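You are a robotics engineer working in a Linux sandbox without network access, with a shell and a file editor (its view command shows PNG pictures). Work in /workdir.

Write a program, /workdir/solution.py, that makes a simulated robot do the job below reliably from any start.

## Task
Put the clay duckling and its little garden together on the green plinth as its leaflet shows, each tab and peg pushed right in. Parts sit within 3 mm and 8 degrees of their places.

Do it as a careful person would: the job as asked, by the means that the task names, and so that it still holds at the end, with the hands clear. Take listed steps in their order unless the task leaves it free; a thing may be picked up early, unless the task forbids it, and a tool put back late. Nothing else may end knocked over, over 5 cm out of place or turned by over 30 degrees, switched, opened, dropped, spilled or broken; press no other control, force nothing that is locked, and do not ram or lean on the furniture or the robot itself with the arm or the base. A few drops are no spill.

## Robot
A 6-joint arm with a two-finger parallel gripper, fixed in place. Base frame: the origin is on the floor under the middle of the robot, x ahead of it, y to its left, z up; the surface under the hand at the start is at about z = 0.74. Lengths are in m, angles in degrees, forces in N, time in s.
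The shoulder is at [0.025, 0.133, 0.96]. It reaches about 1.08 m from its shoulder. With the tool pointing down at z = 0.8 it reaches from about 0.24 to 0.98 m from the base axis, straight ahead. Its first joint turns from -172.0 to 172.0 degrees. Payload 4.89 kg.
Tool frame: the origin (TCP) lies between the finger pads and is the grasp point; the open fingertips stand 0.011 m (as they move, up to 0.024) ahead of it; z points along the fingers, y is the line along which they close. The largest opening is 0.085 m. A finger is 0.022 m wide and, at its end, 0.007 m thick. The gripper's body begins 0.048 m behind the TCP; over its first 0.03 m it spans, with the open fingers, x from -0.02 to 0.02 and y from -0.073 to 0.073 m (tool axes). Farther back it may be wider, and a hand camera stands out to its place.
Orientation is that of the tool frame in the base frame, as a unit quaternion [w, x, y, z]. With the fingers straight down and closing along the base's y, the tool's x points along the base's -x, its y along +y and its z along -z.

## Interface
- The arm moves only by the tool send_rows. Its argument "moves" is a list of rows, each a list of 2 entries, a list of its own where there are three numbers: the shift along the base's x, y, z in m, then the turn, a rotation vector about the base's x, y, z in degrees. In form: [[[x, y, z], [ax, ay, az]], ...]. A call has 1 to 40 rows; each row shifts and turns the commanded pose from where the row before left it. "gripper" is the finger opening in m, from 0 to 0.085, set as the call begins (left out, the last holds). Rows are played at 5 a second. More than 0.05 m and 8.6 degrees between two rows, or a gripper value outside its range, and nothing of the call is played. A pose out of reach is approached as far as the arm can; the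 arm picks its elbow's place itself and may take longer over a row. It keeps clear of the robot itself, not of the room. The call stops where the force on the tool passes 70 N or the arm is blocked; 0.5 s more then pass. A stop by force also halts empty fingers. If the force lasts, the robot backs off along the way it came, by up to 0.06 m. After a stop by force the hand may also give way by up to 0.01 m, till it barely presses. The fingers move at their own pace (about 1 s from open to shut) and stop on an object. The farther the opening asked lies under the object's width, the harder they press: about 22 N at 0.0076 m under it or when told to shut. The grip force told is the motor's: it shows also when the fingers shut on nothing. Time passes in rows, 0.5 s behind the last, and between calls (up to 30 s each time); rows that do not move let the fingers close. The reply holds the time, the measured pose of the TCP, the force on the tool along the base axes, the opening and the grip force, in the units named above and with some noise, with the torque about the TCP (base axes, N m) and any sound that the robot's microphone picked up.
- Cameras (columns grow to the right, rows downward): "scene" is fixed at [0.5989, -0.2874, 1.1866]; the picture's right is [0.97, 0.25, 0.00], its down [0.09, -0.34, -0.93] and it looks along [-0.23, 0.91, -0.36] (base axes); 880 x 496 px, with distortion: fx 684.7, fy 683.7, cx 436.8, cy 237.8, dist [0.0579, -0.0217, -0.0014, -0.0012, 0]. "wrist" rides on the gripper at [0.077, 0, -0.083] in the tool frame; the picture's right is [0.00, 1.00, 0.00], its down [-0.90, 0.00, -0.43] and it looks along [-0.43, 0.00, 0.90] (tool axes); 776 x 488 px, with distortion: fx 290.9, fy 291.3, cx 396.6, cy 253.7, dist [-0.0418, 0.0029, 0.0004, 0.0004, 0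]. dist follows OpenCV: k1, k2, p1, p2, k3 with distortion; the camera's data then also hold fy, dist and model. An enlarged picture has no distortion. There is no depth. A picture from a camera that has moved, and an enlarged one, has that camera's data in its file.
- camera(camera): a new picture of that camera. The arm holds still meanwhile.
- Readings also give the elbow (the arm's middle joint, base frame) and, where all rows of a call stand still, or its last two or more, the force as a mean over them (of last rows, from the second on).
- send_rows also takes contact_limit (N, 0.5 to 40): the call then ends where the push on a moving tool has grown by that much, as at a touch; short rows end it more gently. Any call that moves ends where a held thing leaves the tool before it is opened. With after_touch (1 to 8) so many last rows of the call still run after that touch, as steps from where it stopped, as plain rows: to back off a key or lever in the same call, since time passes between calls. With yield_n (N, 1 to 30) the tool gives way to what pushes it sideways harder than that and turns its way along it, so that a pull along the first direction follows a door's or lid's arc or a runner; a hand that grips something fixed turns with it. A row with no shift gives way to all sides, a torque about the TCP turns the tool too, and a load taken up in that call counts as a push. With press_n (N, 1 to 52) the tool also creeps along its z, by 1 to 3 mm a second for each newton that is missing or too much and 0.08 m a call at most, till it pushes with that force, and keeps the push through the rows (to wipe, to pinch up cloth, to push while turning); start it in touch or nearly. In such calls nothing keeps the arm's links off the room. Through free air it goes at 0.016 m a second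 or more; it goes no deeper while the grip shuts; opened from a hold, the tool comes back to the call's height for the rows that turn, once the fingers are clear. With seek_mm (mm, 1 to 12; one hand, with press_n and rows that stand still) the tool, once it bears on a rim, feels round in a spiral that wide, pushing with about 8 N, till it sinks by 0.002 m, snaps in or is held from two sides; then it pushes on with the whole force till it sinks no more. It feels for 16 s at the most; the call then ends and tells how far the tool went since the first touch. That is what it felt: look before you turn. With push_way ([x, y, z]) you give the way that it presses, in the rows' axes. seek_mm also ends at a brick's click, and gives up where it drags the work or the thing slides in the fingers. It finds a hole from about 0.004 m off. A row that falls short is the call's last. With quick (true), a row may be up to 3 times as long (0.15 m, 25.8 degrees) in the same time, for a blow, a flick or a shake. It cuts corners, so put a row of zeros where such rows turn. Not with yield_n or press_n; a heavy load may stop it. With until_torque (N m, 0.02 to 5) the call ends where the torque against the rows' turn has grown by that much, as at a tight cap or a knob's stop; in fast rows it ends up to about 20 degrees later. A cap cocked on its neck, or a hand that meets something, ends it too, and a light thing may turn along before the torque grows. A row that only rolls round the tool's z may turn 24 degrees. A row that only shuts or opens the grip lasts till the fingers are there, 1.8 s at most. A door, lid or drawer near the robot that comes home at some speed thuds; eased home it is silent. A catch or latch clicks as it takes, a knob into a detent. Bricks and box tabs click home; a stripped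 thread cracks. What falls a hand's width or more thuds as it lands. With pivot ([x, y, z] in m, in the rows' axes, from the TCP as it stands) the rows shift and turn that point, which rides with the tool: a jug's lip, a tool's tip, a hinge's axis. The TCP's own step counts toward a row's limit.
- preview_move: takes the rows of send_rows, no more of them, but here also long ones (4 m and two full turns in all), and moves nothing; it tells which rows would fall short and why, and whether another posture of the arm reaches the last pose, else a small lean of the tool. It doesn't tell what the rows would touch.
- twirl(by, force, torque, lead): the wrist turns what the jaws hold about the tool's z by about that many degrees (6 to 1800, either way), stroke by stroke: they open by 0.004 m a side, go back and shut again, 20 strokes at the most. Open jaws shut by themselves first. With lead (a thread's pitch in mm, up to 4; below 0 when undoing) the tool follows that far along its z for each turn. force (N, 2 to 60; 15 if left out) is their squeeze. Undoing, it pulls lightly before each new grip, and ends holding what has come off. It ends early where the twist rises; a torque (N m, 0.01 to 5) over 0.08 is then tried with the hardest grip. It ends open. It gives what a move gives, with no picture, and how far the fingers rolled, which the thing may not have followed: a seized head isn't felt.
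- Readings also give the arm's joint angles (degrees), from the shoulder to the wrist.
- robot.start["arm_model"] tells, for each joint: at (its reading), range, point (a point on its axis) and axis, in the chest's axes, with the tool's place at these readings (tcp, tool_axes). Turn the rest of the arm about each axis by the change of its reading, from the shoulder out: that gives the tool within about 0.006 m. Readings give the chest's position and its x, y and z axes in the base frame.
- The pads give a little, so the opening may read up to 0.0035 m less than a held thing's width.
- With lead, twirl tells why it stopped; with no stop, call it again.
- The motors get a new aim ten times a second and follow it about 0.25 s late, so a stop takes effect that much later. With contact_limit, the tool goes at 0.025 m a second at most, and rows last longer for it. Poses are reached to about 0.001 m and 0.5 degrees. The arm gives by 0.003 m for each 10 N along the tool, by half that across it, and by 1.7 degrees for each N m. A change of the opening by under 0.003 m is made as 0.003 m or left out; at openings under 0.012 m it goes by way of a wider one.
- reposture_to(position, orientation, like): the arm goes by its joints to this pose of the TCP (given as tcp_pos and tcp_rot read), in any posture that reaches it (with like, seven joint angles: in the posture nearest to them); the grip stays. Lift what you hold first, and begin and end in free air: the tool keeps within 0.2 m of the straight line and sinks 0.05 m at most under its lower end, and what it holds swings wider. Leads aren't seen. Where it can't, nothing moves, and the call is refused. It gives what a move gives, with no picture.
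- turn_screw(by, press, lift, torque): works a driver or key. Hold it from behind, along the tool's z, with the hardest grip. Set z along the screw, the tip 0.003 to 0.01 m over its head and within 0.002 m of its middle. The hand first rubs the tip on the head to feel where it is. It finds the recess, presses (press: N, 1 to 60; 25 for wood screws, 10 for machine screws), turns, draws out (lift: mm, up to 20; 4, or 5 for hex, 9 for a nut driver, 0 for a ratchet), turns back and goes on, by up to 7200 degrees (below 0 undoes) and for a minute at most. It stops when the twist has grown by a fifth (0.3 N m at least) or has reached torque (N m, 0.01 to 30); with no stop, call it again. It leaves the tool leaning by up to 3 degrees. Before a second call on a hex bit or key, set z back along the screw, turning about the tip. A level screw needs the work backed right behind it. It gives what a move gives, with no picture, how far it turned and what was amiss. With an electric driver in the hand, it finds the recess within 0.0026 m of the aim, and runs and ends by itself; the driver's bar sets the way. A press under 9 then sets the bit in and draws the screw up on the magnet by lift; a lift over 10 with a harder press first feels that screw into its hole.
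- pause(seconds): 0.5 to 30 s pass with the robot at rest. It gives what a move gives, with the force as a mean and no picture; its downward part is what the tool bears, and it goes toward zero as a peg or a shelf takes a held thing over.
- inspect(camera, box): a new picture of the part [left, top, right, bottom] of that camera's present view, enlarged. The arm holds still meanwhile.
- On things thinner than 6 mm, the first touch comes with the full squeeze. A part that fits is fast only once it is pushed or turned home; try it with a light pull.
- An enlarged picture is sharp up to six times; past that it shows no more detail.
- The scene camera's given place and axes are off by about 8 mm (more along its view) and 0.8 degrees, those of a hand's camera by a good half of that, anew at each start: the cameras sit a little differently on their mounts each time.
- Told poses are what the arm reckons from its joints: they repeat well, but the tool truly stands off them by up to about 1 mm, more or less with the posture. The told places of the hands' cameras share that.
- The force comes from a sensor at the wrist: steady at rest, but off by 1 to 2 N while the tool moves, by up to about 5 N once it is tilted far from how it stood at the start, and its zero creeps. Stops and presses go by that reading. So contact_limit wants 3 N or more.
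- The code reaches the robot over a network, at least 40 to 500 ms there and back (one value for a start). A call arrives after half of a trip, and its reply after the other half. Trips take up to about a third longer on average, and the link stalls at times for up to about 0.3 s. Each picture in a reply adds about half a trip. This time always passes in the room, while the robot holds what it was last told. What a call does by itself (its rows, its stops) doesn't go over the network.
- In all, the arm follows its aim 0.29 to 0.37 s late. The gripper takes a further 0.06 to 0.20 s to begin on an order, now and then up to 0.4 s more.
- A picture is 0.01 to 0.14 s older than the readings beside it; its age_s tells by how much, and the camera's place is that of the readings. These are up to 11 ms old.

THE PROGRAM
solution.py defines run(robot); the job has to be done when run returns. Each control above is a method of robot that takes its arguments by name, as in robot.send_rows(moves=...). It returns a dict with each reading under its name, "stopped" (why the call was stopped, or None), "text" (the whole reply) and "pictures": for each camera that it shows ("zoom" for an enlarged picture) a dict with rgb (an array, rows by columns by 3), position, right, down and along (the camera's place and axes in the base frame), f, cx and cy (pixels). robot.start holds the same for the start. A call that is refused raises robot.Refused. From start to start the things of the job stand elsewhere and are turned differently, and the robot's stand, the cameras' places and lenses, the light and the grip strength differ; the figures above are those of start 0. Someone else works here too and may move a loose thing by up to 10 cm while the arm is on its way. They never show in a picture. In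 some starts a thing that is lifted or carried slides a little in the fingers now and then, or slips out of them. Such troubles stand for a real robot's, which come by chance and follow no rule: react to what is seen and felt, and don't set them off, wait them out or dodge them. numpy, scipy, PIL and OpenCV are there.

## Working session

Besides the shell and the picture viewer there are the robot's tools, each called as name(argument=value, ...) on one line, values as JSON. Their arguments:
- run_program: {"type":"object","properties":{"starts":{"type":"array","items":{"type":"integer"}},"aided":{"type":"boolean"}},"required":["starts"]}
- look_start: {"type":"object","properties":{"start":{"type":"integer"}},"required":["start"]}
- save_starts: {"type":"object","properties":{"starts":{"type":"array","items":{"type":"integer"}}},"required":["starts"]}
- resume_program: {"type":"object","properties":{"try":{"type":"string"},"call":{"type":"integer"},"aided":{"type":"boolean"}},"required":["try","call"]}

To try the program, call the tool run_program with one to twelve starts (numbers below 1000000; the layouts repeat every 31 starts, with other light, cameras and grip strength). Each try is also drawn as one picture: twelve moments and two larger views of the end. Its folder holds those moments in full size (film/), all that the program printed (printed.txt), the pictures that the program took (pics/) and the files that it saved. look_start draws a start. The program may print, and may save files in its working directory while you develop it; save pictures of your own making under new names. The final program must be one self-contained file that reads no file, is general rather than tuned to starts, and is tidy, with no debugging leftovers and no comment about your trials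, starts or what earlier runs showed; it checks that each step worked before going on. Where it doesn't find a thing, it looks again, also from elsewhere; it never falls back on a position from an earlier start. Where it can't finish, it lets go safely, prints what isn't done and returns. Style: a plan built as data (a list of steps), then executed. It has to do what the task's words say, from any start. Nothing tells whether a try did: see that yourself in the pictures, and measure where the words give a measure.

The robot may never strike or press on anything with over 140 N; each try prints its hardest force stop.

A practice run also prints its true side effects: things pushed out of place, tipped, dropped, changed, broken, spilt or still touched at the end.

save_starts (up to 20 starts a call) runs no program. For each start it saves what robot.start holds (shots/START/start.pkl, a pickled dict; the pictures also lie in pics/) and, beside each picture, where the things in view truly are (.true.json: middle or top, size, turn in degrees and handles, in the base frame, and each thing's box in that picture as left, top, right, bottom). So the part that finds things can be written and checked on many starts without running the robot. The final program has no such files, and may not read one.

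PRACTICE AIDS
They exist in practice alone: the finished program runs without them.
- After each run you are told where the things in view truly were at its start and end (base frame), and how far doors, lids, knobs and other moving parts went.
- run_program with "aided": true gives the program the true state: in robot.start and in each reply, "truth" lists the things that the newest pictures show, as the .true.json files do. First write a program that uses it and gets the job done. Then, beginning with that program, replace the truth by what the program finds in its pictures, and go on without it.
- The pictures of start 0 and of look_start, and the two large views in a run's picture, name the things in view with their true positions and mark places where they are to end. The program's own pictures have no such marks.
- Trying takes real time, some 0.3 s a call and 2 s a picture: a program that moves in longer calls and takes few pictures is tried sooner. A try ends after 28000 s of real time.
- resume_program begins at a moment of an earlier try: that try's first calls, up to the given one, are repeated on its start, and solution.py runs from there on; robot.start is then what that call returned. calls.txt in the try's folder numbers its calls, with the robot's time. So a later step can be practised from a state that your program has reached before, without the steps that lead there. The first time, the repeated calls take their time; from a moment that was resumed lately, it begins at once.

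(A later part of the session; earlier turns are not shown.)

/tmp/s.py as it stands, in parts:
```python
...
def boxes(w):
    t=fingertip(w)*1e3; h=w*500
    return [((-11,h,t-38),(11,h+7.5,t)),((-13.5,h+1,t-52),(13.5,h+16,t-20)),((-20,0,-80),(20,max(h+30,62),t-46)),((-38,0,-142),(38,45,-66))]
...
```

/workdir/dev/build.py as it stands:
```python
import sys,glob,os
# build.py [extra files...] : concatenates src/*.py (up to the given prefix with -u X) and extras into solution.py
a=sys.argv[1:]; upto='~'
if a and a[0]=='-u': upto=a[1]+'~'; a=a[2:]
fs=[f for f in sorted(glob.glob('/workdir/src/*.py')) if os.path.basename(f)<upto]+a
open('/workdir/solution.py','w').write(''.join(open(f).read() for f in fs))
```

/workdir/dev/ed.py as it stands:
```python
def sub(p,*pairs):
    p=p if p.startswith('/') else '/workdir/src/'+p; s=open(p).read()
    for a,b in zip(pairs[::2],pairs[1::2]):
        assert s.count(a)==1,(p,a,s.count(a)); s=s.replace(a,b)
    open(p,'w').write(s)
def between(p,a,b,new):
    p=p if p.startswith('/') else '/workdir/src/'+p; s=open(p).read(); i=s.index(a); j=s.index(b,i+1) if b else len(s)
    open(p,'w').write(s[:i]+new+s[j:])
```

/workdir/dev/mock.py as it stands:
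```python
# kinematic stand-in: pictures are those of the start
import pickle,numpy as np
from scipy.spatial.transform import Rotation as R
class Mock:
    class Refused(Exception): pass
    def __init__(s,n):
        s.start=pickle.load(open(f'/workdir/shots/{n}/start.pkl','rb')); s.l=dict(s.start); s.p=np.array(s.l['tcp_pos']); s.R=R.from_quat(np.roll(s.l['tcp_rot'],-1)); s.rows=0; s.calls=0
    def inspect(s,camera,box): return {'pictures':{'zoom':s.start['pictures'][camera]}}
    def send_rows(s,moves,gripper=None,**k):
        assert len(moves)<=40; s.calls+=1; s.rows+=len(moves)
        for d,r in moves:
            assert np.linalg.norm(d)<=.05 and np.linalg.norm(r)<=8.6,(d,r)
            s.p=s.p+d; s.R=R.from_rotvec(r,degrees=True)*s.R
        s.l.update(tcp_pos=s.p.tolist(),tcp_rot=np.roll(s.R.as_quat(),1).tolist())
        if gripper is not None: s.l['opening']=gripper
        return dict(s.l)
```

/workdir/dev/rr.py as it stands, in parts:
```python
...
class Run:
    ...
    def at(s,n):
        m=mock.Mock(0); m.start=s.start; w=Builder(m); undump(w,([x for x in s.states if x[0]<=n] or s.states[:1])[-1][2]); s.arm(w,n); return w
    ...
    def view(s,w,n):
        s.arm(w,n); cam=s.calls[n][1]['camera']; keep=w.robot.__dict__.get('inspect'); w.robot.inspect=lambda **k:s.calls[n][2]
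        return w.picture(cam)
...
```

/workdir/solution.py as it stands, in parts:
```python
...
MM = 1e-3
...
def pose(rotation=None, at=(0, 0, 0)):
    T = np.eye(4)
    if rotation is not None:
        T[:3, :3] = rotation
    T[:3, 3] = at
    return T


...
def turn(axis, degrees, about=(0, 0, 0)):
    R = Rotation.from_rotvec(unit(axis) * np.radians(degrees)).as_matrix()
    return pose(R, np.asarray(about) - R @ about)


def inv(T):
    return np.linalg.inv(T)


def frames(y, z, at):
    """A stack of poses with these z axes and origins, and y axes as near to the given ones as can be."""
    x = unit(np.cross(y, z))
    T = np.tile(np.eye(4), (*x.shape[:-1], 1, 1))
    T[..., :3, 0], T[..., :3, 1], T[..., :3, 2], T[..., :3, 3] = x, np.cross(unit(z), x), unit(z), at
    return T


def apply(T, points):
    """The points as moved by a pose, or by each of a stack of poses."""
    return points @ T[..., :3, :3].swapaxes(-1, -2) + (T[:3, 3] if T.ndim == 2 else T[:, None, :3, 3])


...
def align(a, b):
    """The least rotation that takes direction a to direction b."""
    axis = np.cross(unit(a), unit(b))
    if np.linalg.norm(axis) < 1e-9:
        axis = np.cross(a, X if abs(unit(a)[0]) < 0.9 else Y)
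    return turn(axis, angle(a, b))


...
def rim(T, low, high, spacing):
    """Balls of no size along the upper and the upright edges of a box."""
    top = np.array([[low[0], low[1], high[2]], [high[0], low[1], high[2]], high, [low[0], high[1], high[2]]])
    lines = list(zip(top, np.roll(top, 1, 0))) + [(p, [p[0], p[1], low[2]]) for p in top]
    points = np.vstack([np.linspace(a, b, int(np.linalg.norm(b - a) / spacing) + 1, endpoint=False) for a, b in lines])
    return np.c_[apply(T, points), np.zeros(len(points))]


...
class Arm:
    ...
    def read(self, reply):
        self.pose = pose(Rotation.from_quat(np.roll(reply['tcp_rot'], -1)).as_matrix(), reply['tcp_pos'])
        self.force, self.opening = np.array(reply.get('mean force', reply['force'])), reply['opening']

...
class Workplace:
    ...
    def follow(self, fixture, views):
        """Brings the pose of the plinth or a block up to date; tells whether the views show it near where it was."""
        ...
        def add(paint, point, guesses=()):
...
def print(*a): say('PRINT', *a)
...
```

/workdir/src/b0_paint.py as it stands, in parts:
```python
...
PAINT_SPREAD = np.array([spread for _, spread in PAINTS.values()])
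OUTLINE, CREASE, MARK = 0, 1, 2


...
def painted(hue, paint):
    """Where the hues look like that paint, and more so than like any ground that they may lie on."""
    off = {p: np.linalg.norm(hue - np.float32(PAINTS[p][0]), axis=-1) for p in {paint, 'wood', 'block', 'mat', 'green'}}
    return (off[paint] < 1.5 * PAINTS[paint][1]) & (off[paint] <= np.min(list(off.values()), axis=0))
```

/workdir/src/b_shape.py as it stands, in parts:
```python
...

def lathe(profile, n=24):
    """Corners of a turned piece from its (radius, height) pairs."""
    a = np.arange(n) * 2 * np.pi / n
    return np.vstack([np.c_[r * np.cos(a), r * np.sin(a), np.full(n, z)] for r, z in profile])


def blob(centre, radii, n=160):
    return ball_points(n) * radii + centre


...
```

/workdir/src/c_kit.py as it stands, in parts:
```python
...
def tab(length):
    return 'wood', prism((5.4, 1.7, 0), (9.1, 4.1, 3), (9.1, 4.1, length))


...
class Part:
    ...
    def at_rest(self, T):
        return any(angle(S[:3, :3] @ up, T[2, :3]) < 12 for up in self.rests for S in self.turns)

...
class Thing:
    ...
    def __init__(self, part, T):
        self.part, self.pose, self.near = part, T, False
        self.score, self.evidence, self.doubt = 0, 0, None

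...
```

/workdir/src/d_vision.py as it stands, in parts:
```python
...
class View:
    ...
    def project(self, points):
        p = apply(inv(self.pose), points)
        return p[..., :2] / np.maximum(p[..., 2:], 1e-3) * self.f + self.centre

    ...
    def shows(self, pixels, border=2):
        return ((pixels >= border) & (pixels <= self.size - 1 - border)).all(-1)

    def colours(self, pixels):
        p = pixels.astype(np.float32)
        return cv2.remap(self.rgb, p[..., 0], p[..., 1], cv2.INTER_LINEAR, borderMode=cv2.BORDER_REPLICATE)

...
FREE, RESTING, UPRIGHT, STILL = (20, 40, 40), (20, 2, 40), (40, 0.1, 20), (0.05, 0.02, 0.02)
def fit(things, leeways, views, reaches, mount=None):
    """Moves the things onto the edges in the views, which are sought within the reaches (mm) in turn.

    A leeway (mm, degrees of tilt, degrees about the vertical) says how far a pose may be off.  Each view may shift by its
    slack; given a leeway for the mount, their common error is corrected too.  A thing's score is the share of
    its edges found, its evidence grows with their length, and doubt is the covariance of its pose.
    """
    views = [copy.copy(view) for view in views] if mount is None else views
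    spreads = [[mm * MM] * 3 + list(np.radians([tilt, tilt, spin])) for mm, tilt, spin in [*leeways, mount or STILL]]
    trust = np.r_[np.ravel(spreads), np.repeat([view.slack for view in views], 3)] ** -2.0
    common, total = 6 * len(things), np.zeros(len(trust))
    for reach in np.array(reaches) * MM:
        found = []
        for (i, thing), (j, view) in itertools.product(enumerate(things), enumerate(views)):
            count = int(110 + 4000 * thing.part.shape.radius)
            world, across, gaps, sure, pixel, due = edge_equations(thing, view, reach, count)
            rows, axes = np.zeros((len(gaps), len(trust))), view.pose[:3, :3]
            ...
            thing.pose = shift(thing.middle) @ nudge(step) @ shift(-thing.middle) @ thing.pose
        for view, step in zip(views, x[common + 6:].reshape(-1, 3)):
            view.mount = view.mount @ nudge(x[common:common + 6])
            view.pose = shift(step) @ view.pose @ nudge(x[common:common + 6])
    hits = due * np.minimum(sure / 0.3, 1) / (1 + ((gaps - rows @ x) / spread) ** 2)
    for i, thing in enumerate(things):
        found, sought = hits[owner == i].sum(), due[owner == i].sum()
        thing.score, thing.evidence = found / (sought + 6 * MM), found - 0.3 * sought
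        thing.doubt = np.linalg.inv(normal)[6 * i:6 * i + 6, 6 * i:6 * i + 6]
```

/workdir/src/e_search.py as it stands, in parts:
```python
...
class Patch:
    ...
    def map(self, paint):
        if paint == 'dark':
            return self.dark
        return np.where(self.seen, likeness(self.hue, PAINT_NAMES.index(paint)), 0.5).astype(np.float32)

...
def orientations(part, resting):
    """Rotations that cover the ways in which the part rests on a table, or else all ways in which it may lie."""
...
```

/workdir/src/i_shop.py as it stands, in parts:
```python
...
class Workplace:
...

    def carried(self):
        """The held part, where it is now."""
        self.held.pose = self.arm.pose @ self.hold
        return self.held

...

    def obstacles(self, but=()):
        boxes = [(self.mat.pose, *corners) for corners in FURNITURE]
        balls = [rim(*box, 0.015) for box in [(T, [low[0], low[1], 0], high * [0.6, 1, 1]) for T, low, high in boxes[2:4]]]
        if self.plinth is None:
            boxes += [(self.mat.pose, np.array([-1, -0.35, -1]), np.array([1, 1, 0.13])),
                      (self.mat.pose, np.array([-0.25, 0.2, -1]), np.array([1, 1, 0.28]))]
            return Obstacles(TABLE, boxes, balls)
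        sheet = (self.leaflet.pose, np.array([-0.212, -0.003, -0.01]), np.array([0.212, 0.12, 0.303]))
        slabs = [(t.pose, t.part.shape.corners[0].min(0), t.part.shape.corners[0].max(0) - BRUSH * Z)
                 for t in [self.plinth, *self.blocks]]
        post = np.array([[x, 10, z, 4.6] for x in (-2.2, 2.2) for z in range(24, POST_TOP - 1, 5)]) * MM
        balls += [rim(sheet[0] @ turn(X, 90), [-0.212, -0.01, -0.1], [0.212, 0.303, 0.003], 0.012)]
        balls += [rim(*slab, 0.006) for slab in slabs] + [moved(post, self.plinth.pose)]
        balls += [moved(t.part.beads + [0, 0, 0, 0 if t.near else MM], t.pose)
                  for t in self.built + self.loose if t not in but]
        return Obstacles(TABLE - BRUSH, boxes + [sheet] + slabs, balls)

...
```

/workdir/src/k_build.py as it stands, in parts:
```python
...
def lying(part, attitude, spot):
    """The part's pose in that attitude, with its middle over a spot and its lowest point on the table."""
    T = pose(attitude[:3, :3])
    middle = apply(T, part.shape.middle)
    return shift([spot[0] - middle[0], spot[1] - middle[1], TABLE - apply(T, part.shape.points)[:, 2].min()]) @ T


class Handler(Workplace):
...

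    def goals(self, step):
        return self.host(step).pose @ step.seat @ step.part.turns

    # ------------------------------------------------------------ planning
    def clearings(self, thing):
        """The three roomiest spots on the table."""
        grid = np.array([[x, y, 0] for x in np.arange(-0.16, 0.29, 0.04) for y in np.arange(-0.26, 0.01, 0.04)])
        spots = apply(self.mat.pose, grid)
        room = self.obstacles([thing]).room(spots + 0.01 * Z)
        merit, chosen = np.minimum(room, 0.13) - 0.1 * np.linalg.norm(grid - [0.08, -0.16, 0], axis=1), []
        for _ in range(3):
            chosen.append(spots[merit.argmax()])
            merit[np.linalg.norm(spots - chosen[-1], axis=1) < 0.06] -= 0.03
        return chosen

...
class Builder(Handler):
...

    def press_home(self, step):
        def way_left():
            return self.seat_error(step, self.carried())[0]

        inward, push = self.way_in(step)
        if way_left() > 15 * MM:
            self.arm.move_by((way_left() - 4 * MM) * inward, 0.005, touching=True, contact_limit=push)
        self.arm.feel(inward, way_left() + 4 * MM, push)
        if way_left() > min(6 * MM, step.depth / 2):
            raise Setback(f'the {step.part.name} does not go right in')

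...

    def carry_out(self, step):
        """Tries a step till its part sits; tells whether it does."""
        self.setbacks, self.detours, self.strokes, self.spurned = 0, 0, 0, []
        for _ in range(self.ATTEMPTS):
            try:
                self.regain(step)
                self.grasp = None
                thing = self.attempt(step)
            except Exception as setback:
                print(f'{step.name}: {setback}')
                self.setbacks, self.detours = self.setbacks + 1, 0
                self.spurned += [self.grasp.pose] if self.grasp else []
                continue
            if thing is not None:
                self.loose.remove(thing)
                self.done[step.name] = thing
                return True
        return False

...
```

```bash
cd /workdir && cat > /tmp/b.py <<'E'
import sys,re,glob; sys.path.insert(0,'/workdir/dev')
from rr import *
for d,ns in (('018_start35',(198,201,243,246)),('018_start9',(245,248,398))):
    R=Run(d)
    for n in ns:
        w=R.at(n); t=time.time(); views=[R.view(w,k) for k in (n-1,n)]; t1=time.time()-t
        p=w.plinth.pose; ok=w.follow(w.plinth,views); print(d,n,ok,round(w.plinth.score,2),(w.plinth.pose-p)[:3,3]*1000,f'{t1:.2f}s')
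    del R
E
python3 /tmp/b.py; awk 'length>125' src/*.py | wc -l;  awk 'length>120' src/*.py | wc -l; python3 dev/build.py; python3 -m pyflakes solution.py 2>&1 | head
```

```text
018_start35 198 True 0.93 [-0.4   0.32  0.44] 0.16s
018_start35 201 True 0.96 [ 0.24 -0.43  0.57] 0.12s
018_start35 243 True 0.84 [ 0.26 -0.64 -0.49] 0.10s
018_start35 246 True 0.84 [-0.04 -0.96 -0.34] 0.11s
018_start9 245 True 0.65 [ 0.73  1.44 -0.75] 0.10s
018_start9 248 True 0.65 [-0.05 -0.04  0.1 ] 0.09s
018_start9 398 True 0.86 [ 0.29  0.48 -1.13] 0.11s
1
21
python3.13: No module named pyflakes
```

```bash
cd /workdir && awk 'length>120{print FILENAME":"FNR": "$0}' src/*.py; python3 - <<'E'
import re,ast
s=open('/workdir/solution.py').read(); t=ast.parse(s)
names=set()
for n in ast.walk(t):
    if isinstance(n,(ast.FunctionDef,ast.ClassDef)): names.add(n.name)
    if isinstance(n,ast.Name) and isinstance(n.ctx,ast.Store) and n.id.isupper(): names.add(n.id)
    if isinstance(n,ast.Attribute) and isinstance(n.ctx,ast.Store): names.add(n.attr)
for n in sorted(names):
    loads=sum(1 for x in ast.walk(t) if (isinstance(x,ast.Name) and x.id==n and isinstance(x.ctx,ast.Load)) or (isinstance(x,ast.Attribute) and x.attr==n and isinstance(x.ctx,ast.Load)))
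    if not loads: print('unused',n)
for f in ast.walk(t):
    if isinstance(f,ast.FunctionDef):
        st={x.id for x in ast.walk(f) if isinstance(x,ast.Name) and isinstance(x.ctx,ast.Store)}|{a.arg for a in f.args.args}
        ld={x.id for x in ast.walk(f) if isinstance(x,ast.Name) and isinstance(x.ctx,ast.Load)}
        if st-ld-{'_','self'}: print(f.name,st-ld-{'_','self'})
E
```

```text
src/c_kit.py:102:     tab(15), ('orange', np.vstack([blob([0, 4, 16.9], [6.8, 6.9, 6.4], 100), blob([0, -3.5, 17.3], [8, 6.9, 6.8], 100)])),
src/c_kit.py:124:     tab(18), ('white', lathe([(2.6, 14.9), (5.8, 17.3), (7.2, 20.4), (7.5, 24.5), (6.5, 28.5), (3.3, 36.5), (1.3, 38.9)]))],
src/c_kit.py:132:     ('blue', lathe([(18.3, 0), (19, 1), (19, 6.3), (16.6, 8.6)], 32)), ('blue', blob([0, -21.1, 3.5], [3.5, 3, 3.6], 60)),
src/c_kit.py:139:     + [('dark', *on_ball(circle(0, 0, 0, 2.2, 8), facing(a, 23.7, (0, 0, 18)), (0, 0, 18), 21.1)) for a in (-119.5, -60.5)],
src/d_vision.py:131:     A leeway (mm, degrees of tilt, degrees about the vertical) says how far a pose may be off.  Each view may shift by its
src/e_search.py:81:         mask = cv2.morphologyEx((painted(self.hue, paint) & self.seen).astype(np.uint8), cv2.MORPH_OPEN, np.ones((7, 7)))
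src/e_search.py:177:     poses = [thing.pose] + [pose(R, centre - R @ core) for resting in {down, False} for R in orientations(part, resting)]
src/e_search.py:193:             thing.evidence += abs(thing.evidence) * (0.2 * (leeway is RESTING and thing.part.at_rest(thing.pose)) - sunk)
src/h_arm.py:75:         """Follows the poses and comes to rest.  With a contact limit it ends at a touch; any other stop is a setback."""
src/i_shop.py:42:         balls = [rim(*box, 0.015) for box in [(T, [low[0], low[1], 0], high * [0.6, 1, 1]) for T, low, high in boxes[2:4]]]
src/i_shop.py:114:         tilts, azimuths, rolls = np.reshape(np.meshgrid([1, 12, 24, 36, 48], range(0, 360, 24), range(0, 360, 24)), (3, -1))
src/i_shop.py:129:                 behind = ring - np.outer((ring[:, 2] - TABLE) / direction[2], direction) + 8 * MM * (ring - target) / 0.012
src/i_shop.py:160:         wood = apply(self.mat.pose, np.array([[x, y, 0] for x in np.arange(-0.28, 0.5, 0.02) for y in (-0.2, -0.26, -0.32)]))
src/i_shop.py:161:         samples = np.vstack([view.colours(view.project(wood)[None])[0][view.shows(view.project(wood))] for view in views])
src/i_shop.py:164:             gain = np.float32([147, 111, 73]) / np.median(samples / samples.sum(1)[:, None], 0) / np.median(samples.sum(1))
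src/i_shop.py:235:         places = np.pad(self.SURVEY + self.chance.uniform(-0.015, 0.015, (6, 2)) * min(self.setbacks, 4), ((0, 0), (0, 1)))
src/j_grasp.py:125:     """The tool's pose that sets the shut fingertips on the part, as far back as can be, to draw it that way; its cost."""
src/k_build.py:67:             laid = np.array([lying(part, turn(Z, yaw) @ align(rest, Z), spot) for spot in spots for yaw in range(0, 360, 15)])
src/k_build.py:115:         """What to move, with a grip or else a stroke: the wanted thing, or a neighbour that leaves the fingers no room."""
src/k_build.py:215:         spots = apply(self.mat.pose, np.array([*itertools.product((-0.1, 0, 0.1, 0.2), (-0.25, -0.15), (0.09, 0.14, 0.2))]))
src/k_build.py:221:         T = frames(np.outer(np.cos(spin), Z) + np.sin(spin)[:, None] * np.cross(Z, under), -under, spots[k]) @ inv(self.hold)
unused doubt
unused run
```

```bash
cd /workdir && cat > /tmp/p.py <<'E'
exec(open('/workdir/dev/ed.py').read())
sub('c_kit.py',"""    tab(15), ('orange', np.vstack([blob([0, 4,""","""    tab(15),
    ('orange', np.vstack([blob([0, 4,""",
"""    tab(18), ('white', lathe([(2.6, 14.9)""","""    tab(18),
    ('white', lathe([(2.6, 14.9)""",
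"""(16.6, 8.6)], 32)), ('blue', blob""","""(16.6, 8.6)], 32)),
    ('blue', blob""",
"""(0, 0, 18), 21.1)) for a in""","""(0, 0, 18), 21.1))
       for a in""",
"self.score, self.evidence, self.doubt = 0, 0, None","self.score = self.evidence = 0")
between('d_vision.py',"    A leeway (mm,",'    """\n    views = [copy','''    A leeway (mm, degrees of tilt, degrees about the vertical) says how far a pose may be off.  Each view may shift
    by its slack; given a leeway for the mount, their common error is corrected too.  A thing's score is the share
    of its edges found, and its evidence grows with their length.
''')
sub('d_vision.py',"        thing.doubt = np.linalg.inv(normal)[6 * i:6 * i + 6, 6 * i:6 * i + 6]\n","")
sub('e_search.py',"""        mask = cv2.morphologyEx((painted(self.hue, paint) & self.seen).astype(np.uint8), cv2.MORPH_OPEN, np.ones((7, 7)))
""","""        mask = cv2.morphologyEx(np.uint8(painted(self.hue, paint) & self.seen), cv2.MORPH_OPEN, np.ones((7, 7)))
""","""    poses = [thing.pose] + [pose(R, centre - R @ core) for resting in {down, False} for R in orientations(part, resting)]
""","""    rotations = [*(orientations(part, True) if down else []), *orientations(part, False)]
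    poses = [thing.pose] + [pose(R, centre - R @ core) for R in rotations]
""","""            thing.evidence += abs(thing.evidence) * (0.2 * (leeway is RESTING and thing.part.at_rest(thing.pose)) - sunk)
""","""            resting = leeway is RESTING and thing.part.at_rest(thing.pose)
            thing.evidence += abs(thing.evidence) * (0.2 * resting - sunk)
""")
sub('h_arm.py',"With a contact limit it ends at a touch; any other stop is a setback.","A contact limit ends it at a touch; any other stop is a setback.")
sub('i_shop.py',"""        balls = [rim(*box, 0.015) for box in [(T, [low[0], low[1], 0], high * [0.6, 1, 1]) for T, low, high in boxes[2:4]]]
""","""        balls = [rim(T, low * [1, 1, 0], high * [0.6, 1, 1], 0.015) for T, low, high in boxes[2:4]]
""","""        tilts, azimuths, rolls = np.reshape(np.meshgrid([1, 12, 24, 36, 48], range(0, 360, 24), range(0, 360, 24)), (3, -1))
""","""        tilts, azimuths, rolls = map(np.ravel, np.meshgrid([1, 12, 24, 36, 48], range(0, 360, 24), range(0, 360, 24)))
""","""direction) + 8 * MM * (ring - target) / 0.012""","""direction) + (ring - target) / 1.5""",
"""        wood = apply(self.mat.pose, np.array([[x, y, 0] for x in np.arange(-0.28, 0.5, 0.02) for y in (-0.2, -0.26, -0.32)]))
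        samples = np.vstack([view.colours(view.project(wood)[None])[0][view.shows(view.project(wood))] for view in views])
""","""        wood = self.on_mat(np.arange(-0.28, 0.5, 0.02), (-0.2, -0.26, -0.32))
        pixels = [view.project(wood) for view in views]
        samples = np.vstack([view.colours(at[None])[0][view.shows(at)] for view, at in zip(views, pixels)])
""","""            gain = np.float32([147, 111, 73]) / np.median(samples / samples.sum(1)[:, None], 0) / np.median(samples.sum(1))
""","""            light = samples.sum(1)
            gain = WOOD / np.median(samples / light[:, None], 0) / np.median(light)
""","""        places = np.pad(self.SURVEY + self.chance.uniform(-0.015, 0.015, (6, 2)) * min(self.setbacks, 4), ((0, 0), (0, 1)))
""","""        jitter = self.chance.uniform(-0.015, 0.015, (len(self.SURVEY), 2)) * min(self.setbacks, 4)
        places = np.pad(self.SURVEY + jitter, ((0, 0), (0, 1)))
""","""    def carried(self):""",'''    def on_mat(self, xs, ys, zs=(0,)):
        """The points of a grid that is given in the mat's frame."""
        return apply(self.mat.pose, np.array([*itertools.product(xs, ys, zs)]))

    def carried(self):''',
'''    def obstacles(self, but=()):
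''','''    def obstacles(self, but=()):
        """All that stands in the way but those things; till the plinth is found, the table counts as covered."""
''')
sub('b0_paint.py',"OUTLINE, CREASE, MARK = 0, 1, 2\n","WOOD = np.float32([147, 111, 73])  # the table's colour in a balanced picture\n")
sub('b_shape.py',"def lathe(","OUTLINE, CREASE, MARK = range(3)  # the kinds of edges\n\n\ndef lathe(")
sub('j_grasp.py',"The tool's pose that sets the shut fingertips on the part, as far back as can be, to draw it that way; its cost.","The tool's pose that sets the shut fingertips far back on the part to draw it that way, and its cost.")
sub('k_build.py',"""            laid = np.array([lying(part, turn(Z, yaw) @ align(rest, Z), spot) for spot in spots for yaw in range(0, 360, 15)])
""","""            attitudes = [turn(Z, yaw) @ align(rest, Z) for yaw in range(0, 360, 15)]
            laid = np.array([lying(part, attitude, spot) for spot in spots for attitude in attitudes])
""","What to move, with a grip or else a stroke: the wanted thing, or a neighbour that leaves the fingers no room.","What to move, with a grip or else a stroke: the wanted thing, or a neighbour in the fingers' way.",
"""        spots = apply(self.mat.pose, np.array([*itertools.product((-0.1, 0, 0.1, 0.2), (-0.25, -0.15), (0.09, 0.14, 0.2))]))
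""","""        spots = self.on_mat((-0.1, 0, 0.1, 0.2), (-0.25, -0.15), (0.09, 0.14, 0.2))
""","""        T = frames(np.outer(np.cos(spin), Z) + np.sin(spin)[:, None] * np.cross(Z, under), -under, spots[k]) @ inv(self.hold)
""","""        across = np.outer(np.cos(spin), Z) + np.sin(spin)[:, None] * np.cross(Z, under)
        T = frames(across, -under, spots[k]) @ inv(self.hold)
""","""        grid = np.array([[x, y, 0] for x in np.arange(-0.16, 0.29, 0.04) for y in np.arange(-0.26, 0.01, 0.04)])
        spots = apply(self.mat.pose, grid)
        room = self.obstacles([thing]).room(spots + 0.01 * Z)
        merit, chosen = np.minimum(room, 0.13) - 0.1 * np.linalg.norm(grid - [0.08, -0.16, 0], axis=1), []
""","""        spots = self.on_mat(np.arange(-0.16, 0.29, 0.04), np.arange(-0.26, 0.01, 0.04))
        room = self.obstacles([thing]).room(spots + 0.01 * Z)
        merit, chosen = np.minimum(room, 0.13) - 0.1 * np.linalg.norm(spots - self.on_mat([0.08], [-0.16]), axis=1), []
""",'''    def goals(self, step):
''','''    def goals(self, step):
        """All poses in which the step's part sits right."""
''','''    def press_home(self, step):
''','''    def press_home(self, step):
        """Pushes the held part along its hole till it bears."""
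''','''    def carry_out(self, step):
        """Tries a step till its part sits; tells whether it does."""''','''    def carry_out(self, step):
        """Tries a step till its part sits; tells whether it does.  Whatever goes wrong counts as a setback."""''')
E
python3 /tmp/p.py; grep -n "doubt" src/*.py dev/main.py; python3 dev/build.py; awk 'length>120' solution.py | wc -l; wc solution.py; python3 /tmp/b.py; cat /tmp/q.py | head -30; ls dev
```

```text
0
  2077  13549 107818 solution.py
018_start35 198 True 0.93 [-0.4   0.32  0.44] 0.15s
018_start35 201 True 0.96 [ 0.24 -0.43  0.57] 0.11s
018_start35 243 True 0.84 [ 0.26 -0.64 -0.49] 0.10s
018_start35 246 True 0.84 [-0.04 -0.96 -0.34] 0.10s
018_start9 245 True 0.65 [ 0.73  1.44 -0.75] 0.10s
018_start9 248 True 0.65 [-0.05 -0.04  0.1 ] 0.10s
018_start9 398 True 0.86 [ 0.29  0.48 -1.13] 0.11s
import sys,resource; sys.path.insert(0,'/workdir/dev')
from rr import *
def desc(x,G):
    if G is None: return None
    return f"{x.part.name} cost {G.cost:.1f} w{G.width*1000:.0f} lean {angle((x.pose@G.pose)[:3,2],-Z):.0f}>{angle((G.goal@G.pose)[:3,2],-Z):.0f} goal t{angle(G.goal[:3,2],Z):.0f} low {(lowest(Thing(x.part,G.goal))-TABLE)*1000:.0f} spare {(hand_bottom((x.pose@G.pose)[None],np.array([G.width]),G.slack)[0]-TABLE)*1000:.1f} y{G.pose[:3,1]}"
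if __name__=='__main__':
  for d in sys.argv[1].split(','):
    R=Run(d,False); w=R.at([s for s in R.states if s[2]['plinth']][0][0]); del R; print('==',d,len(w.loose))
    for t in w.loose: t.near=True
    for st in PLAN:
        c=sorted([t for t in w.loose if t.part is st.part and t.score>.3],key=lambda t:np.linalg.norm(t.middle-w.goals(st)[0][:3,3]))
        if c:
            x=c[0]; t0=time.time()
            try: y,G,sk=w.choose(x,st)
            except Setback: y,G=x,None
            if G is None or y is not x or G.cost>float(sys.argv[2]): print(st.name,round(angle(x.pose[:3,2],Z)),'r%.0f'%np.degrees(np.arcsin(x.pose[2,0])),(apply(inv(w.mat.pose),x.middle)*1000).round(),'OTHER' if y is not x else '',desc(y,G),round(time.time()-t0,1),flush=True)
            w.loose.remove(x)
        else: print(st.name,'MISSING')
        b=Thing(st.part,w.goals(st)[0]); b.near=True; w.done[st.name]=b
  print('rss',resource.getrusage(0).ru_maxrss//1000)
base0.py
build.py
cfg.py
ed.py
exp_base.py
exp_wing.py
fit_beak.pkl
fit_bobble.pkl
fit_body.pkl
fit_collar.pkl
fit_egg.pkl
fit_foot.pkl
fit_hat.pkl
fit_head.pkl
fit_tail.pkl
fit_toadstool.pkl
fit_tulip.pkl
fit_wing.pkl
fitparts.py
fitplinth.py
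fling.py
harness.py
kin0.py
lg.py
main.py
mat0.pkl
mock.py
mount0.pkl
near.py
params.py
params2.py
refit.py
replay.py
rr.py
scene0.pkl
scene1.pkl
scene10.pkl
scene11.pkl
scene12.pkl
scene13.pkl
scene14.pkl
scene15.pkl
scene2.pkl
scene3.pkl
scene4.pkl
scene5.pkl
scene6.pkl
scene7.pkl
scene8.pkl
scene9.pkl
scenes.py
show.py
takes.py
tools.py
```

```bash
cd /workdir && cp -r src old/src_019 && python3 dev/build.py dev/harness.py dev/main.py && rm -f runs/01[0-5]_start*/rec.pkl; timeout 300 python3 /tmp/q.py 018_start9 10
```

```text
== 018_start9 14
egg 104 r0 [-36.  65.  13.]  egg cost 11.5 w38 lean 0>0 goal t104 low 0 spare 6.5 y[0.31 0.23 0.92] 23.2
left wing 83 r17 [-19. 138.   7.]  wing cost 14.3 w22 lean 23>13 goal t60 low 50 spare -0.7 y[-0.97  0.26 -0.  ] 4.7
bobble MISSING
rss 172
```

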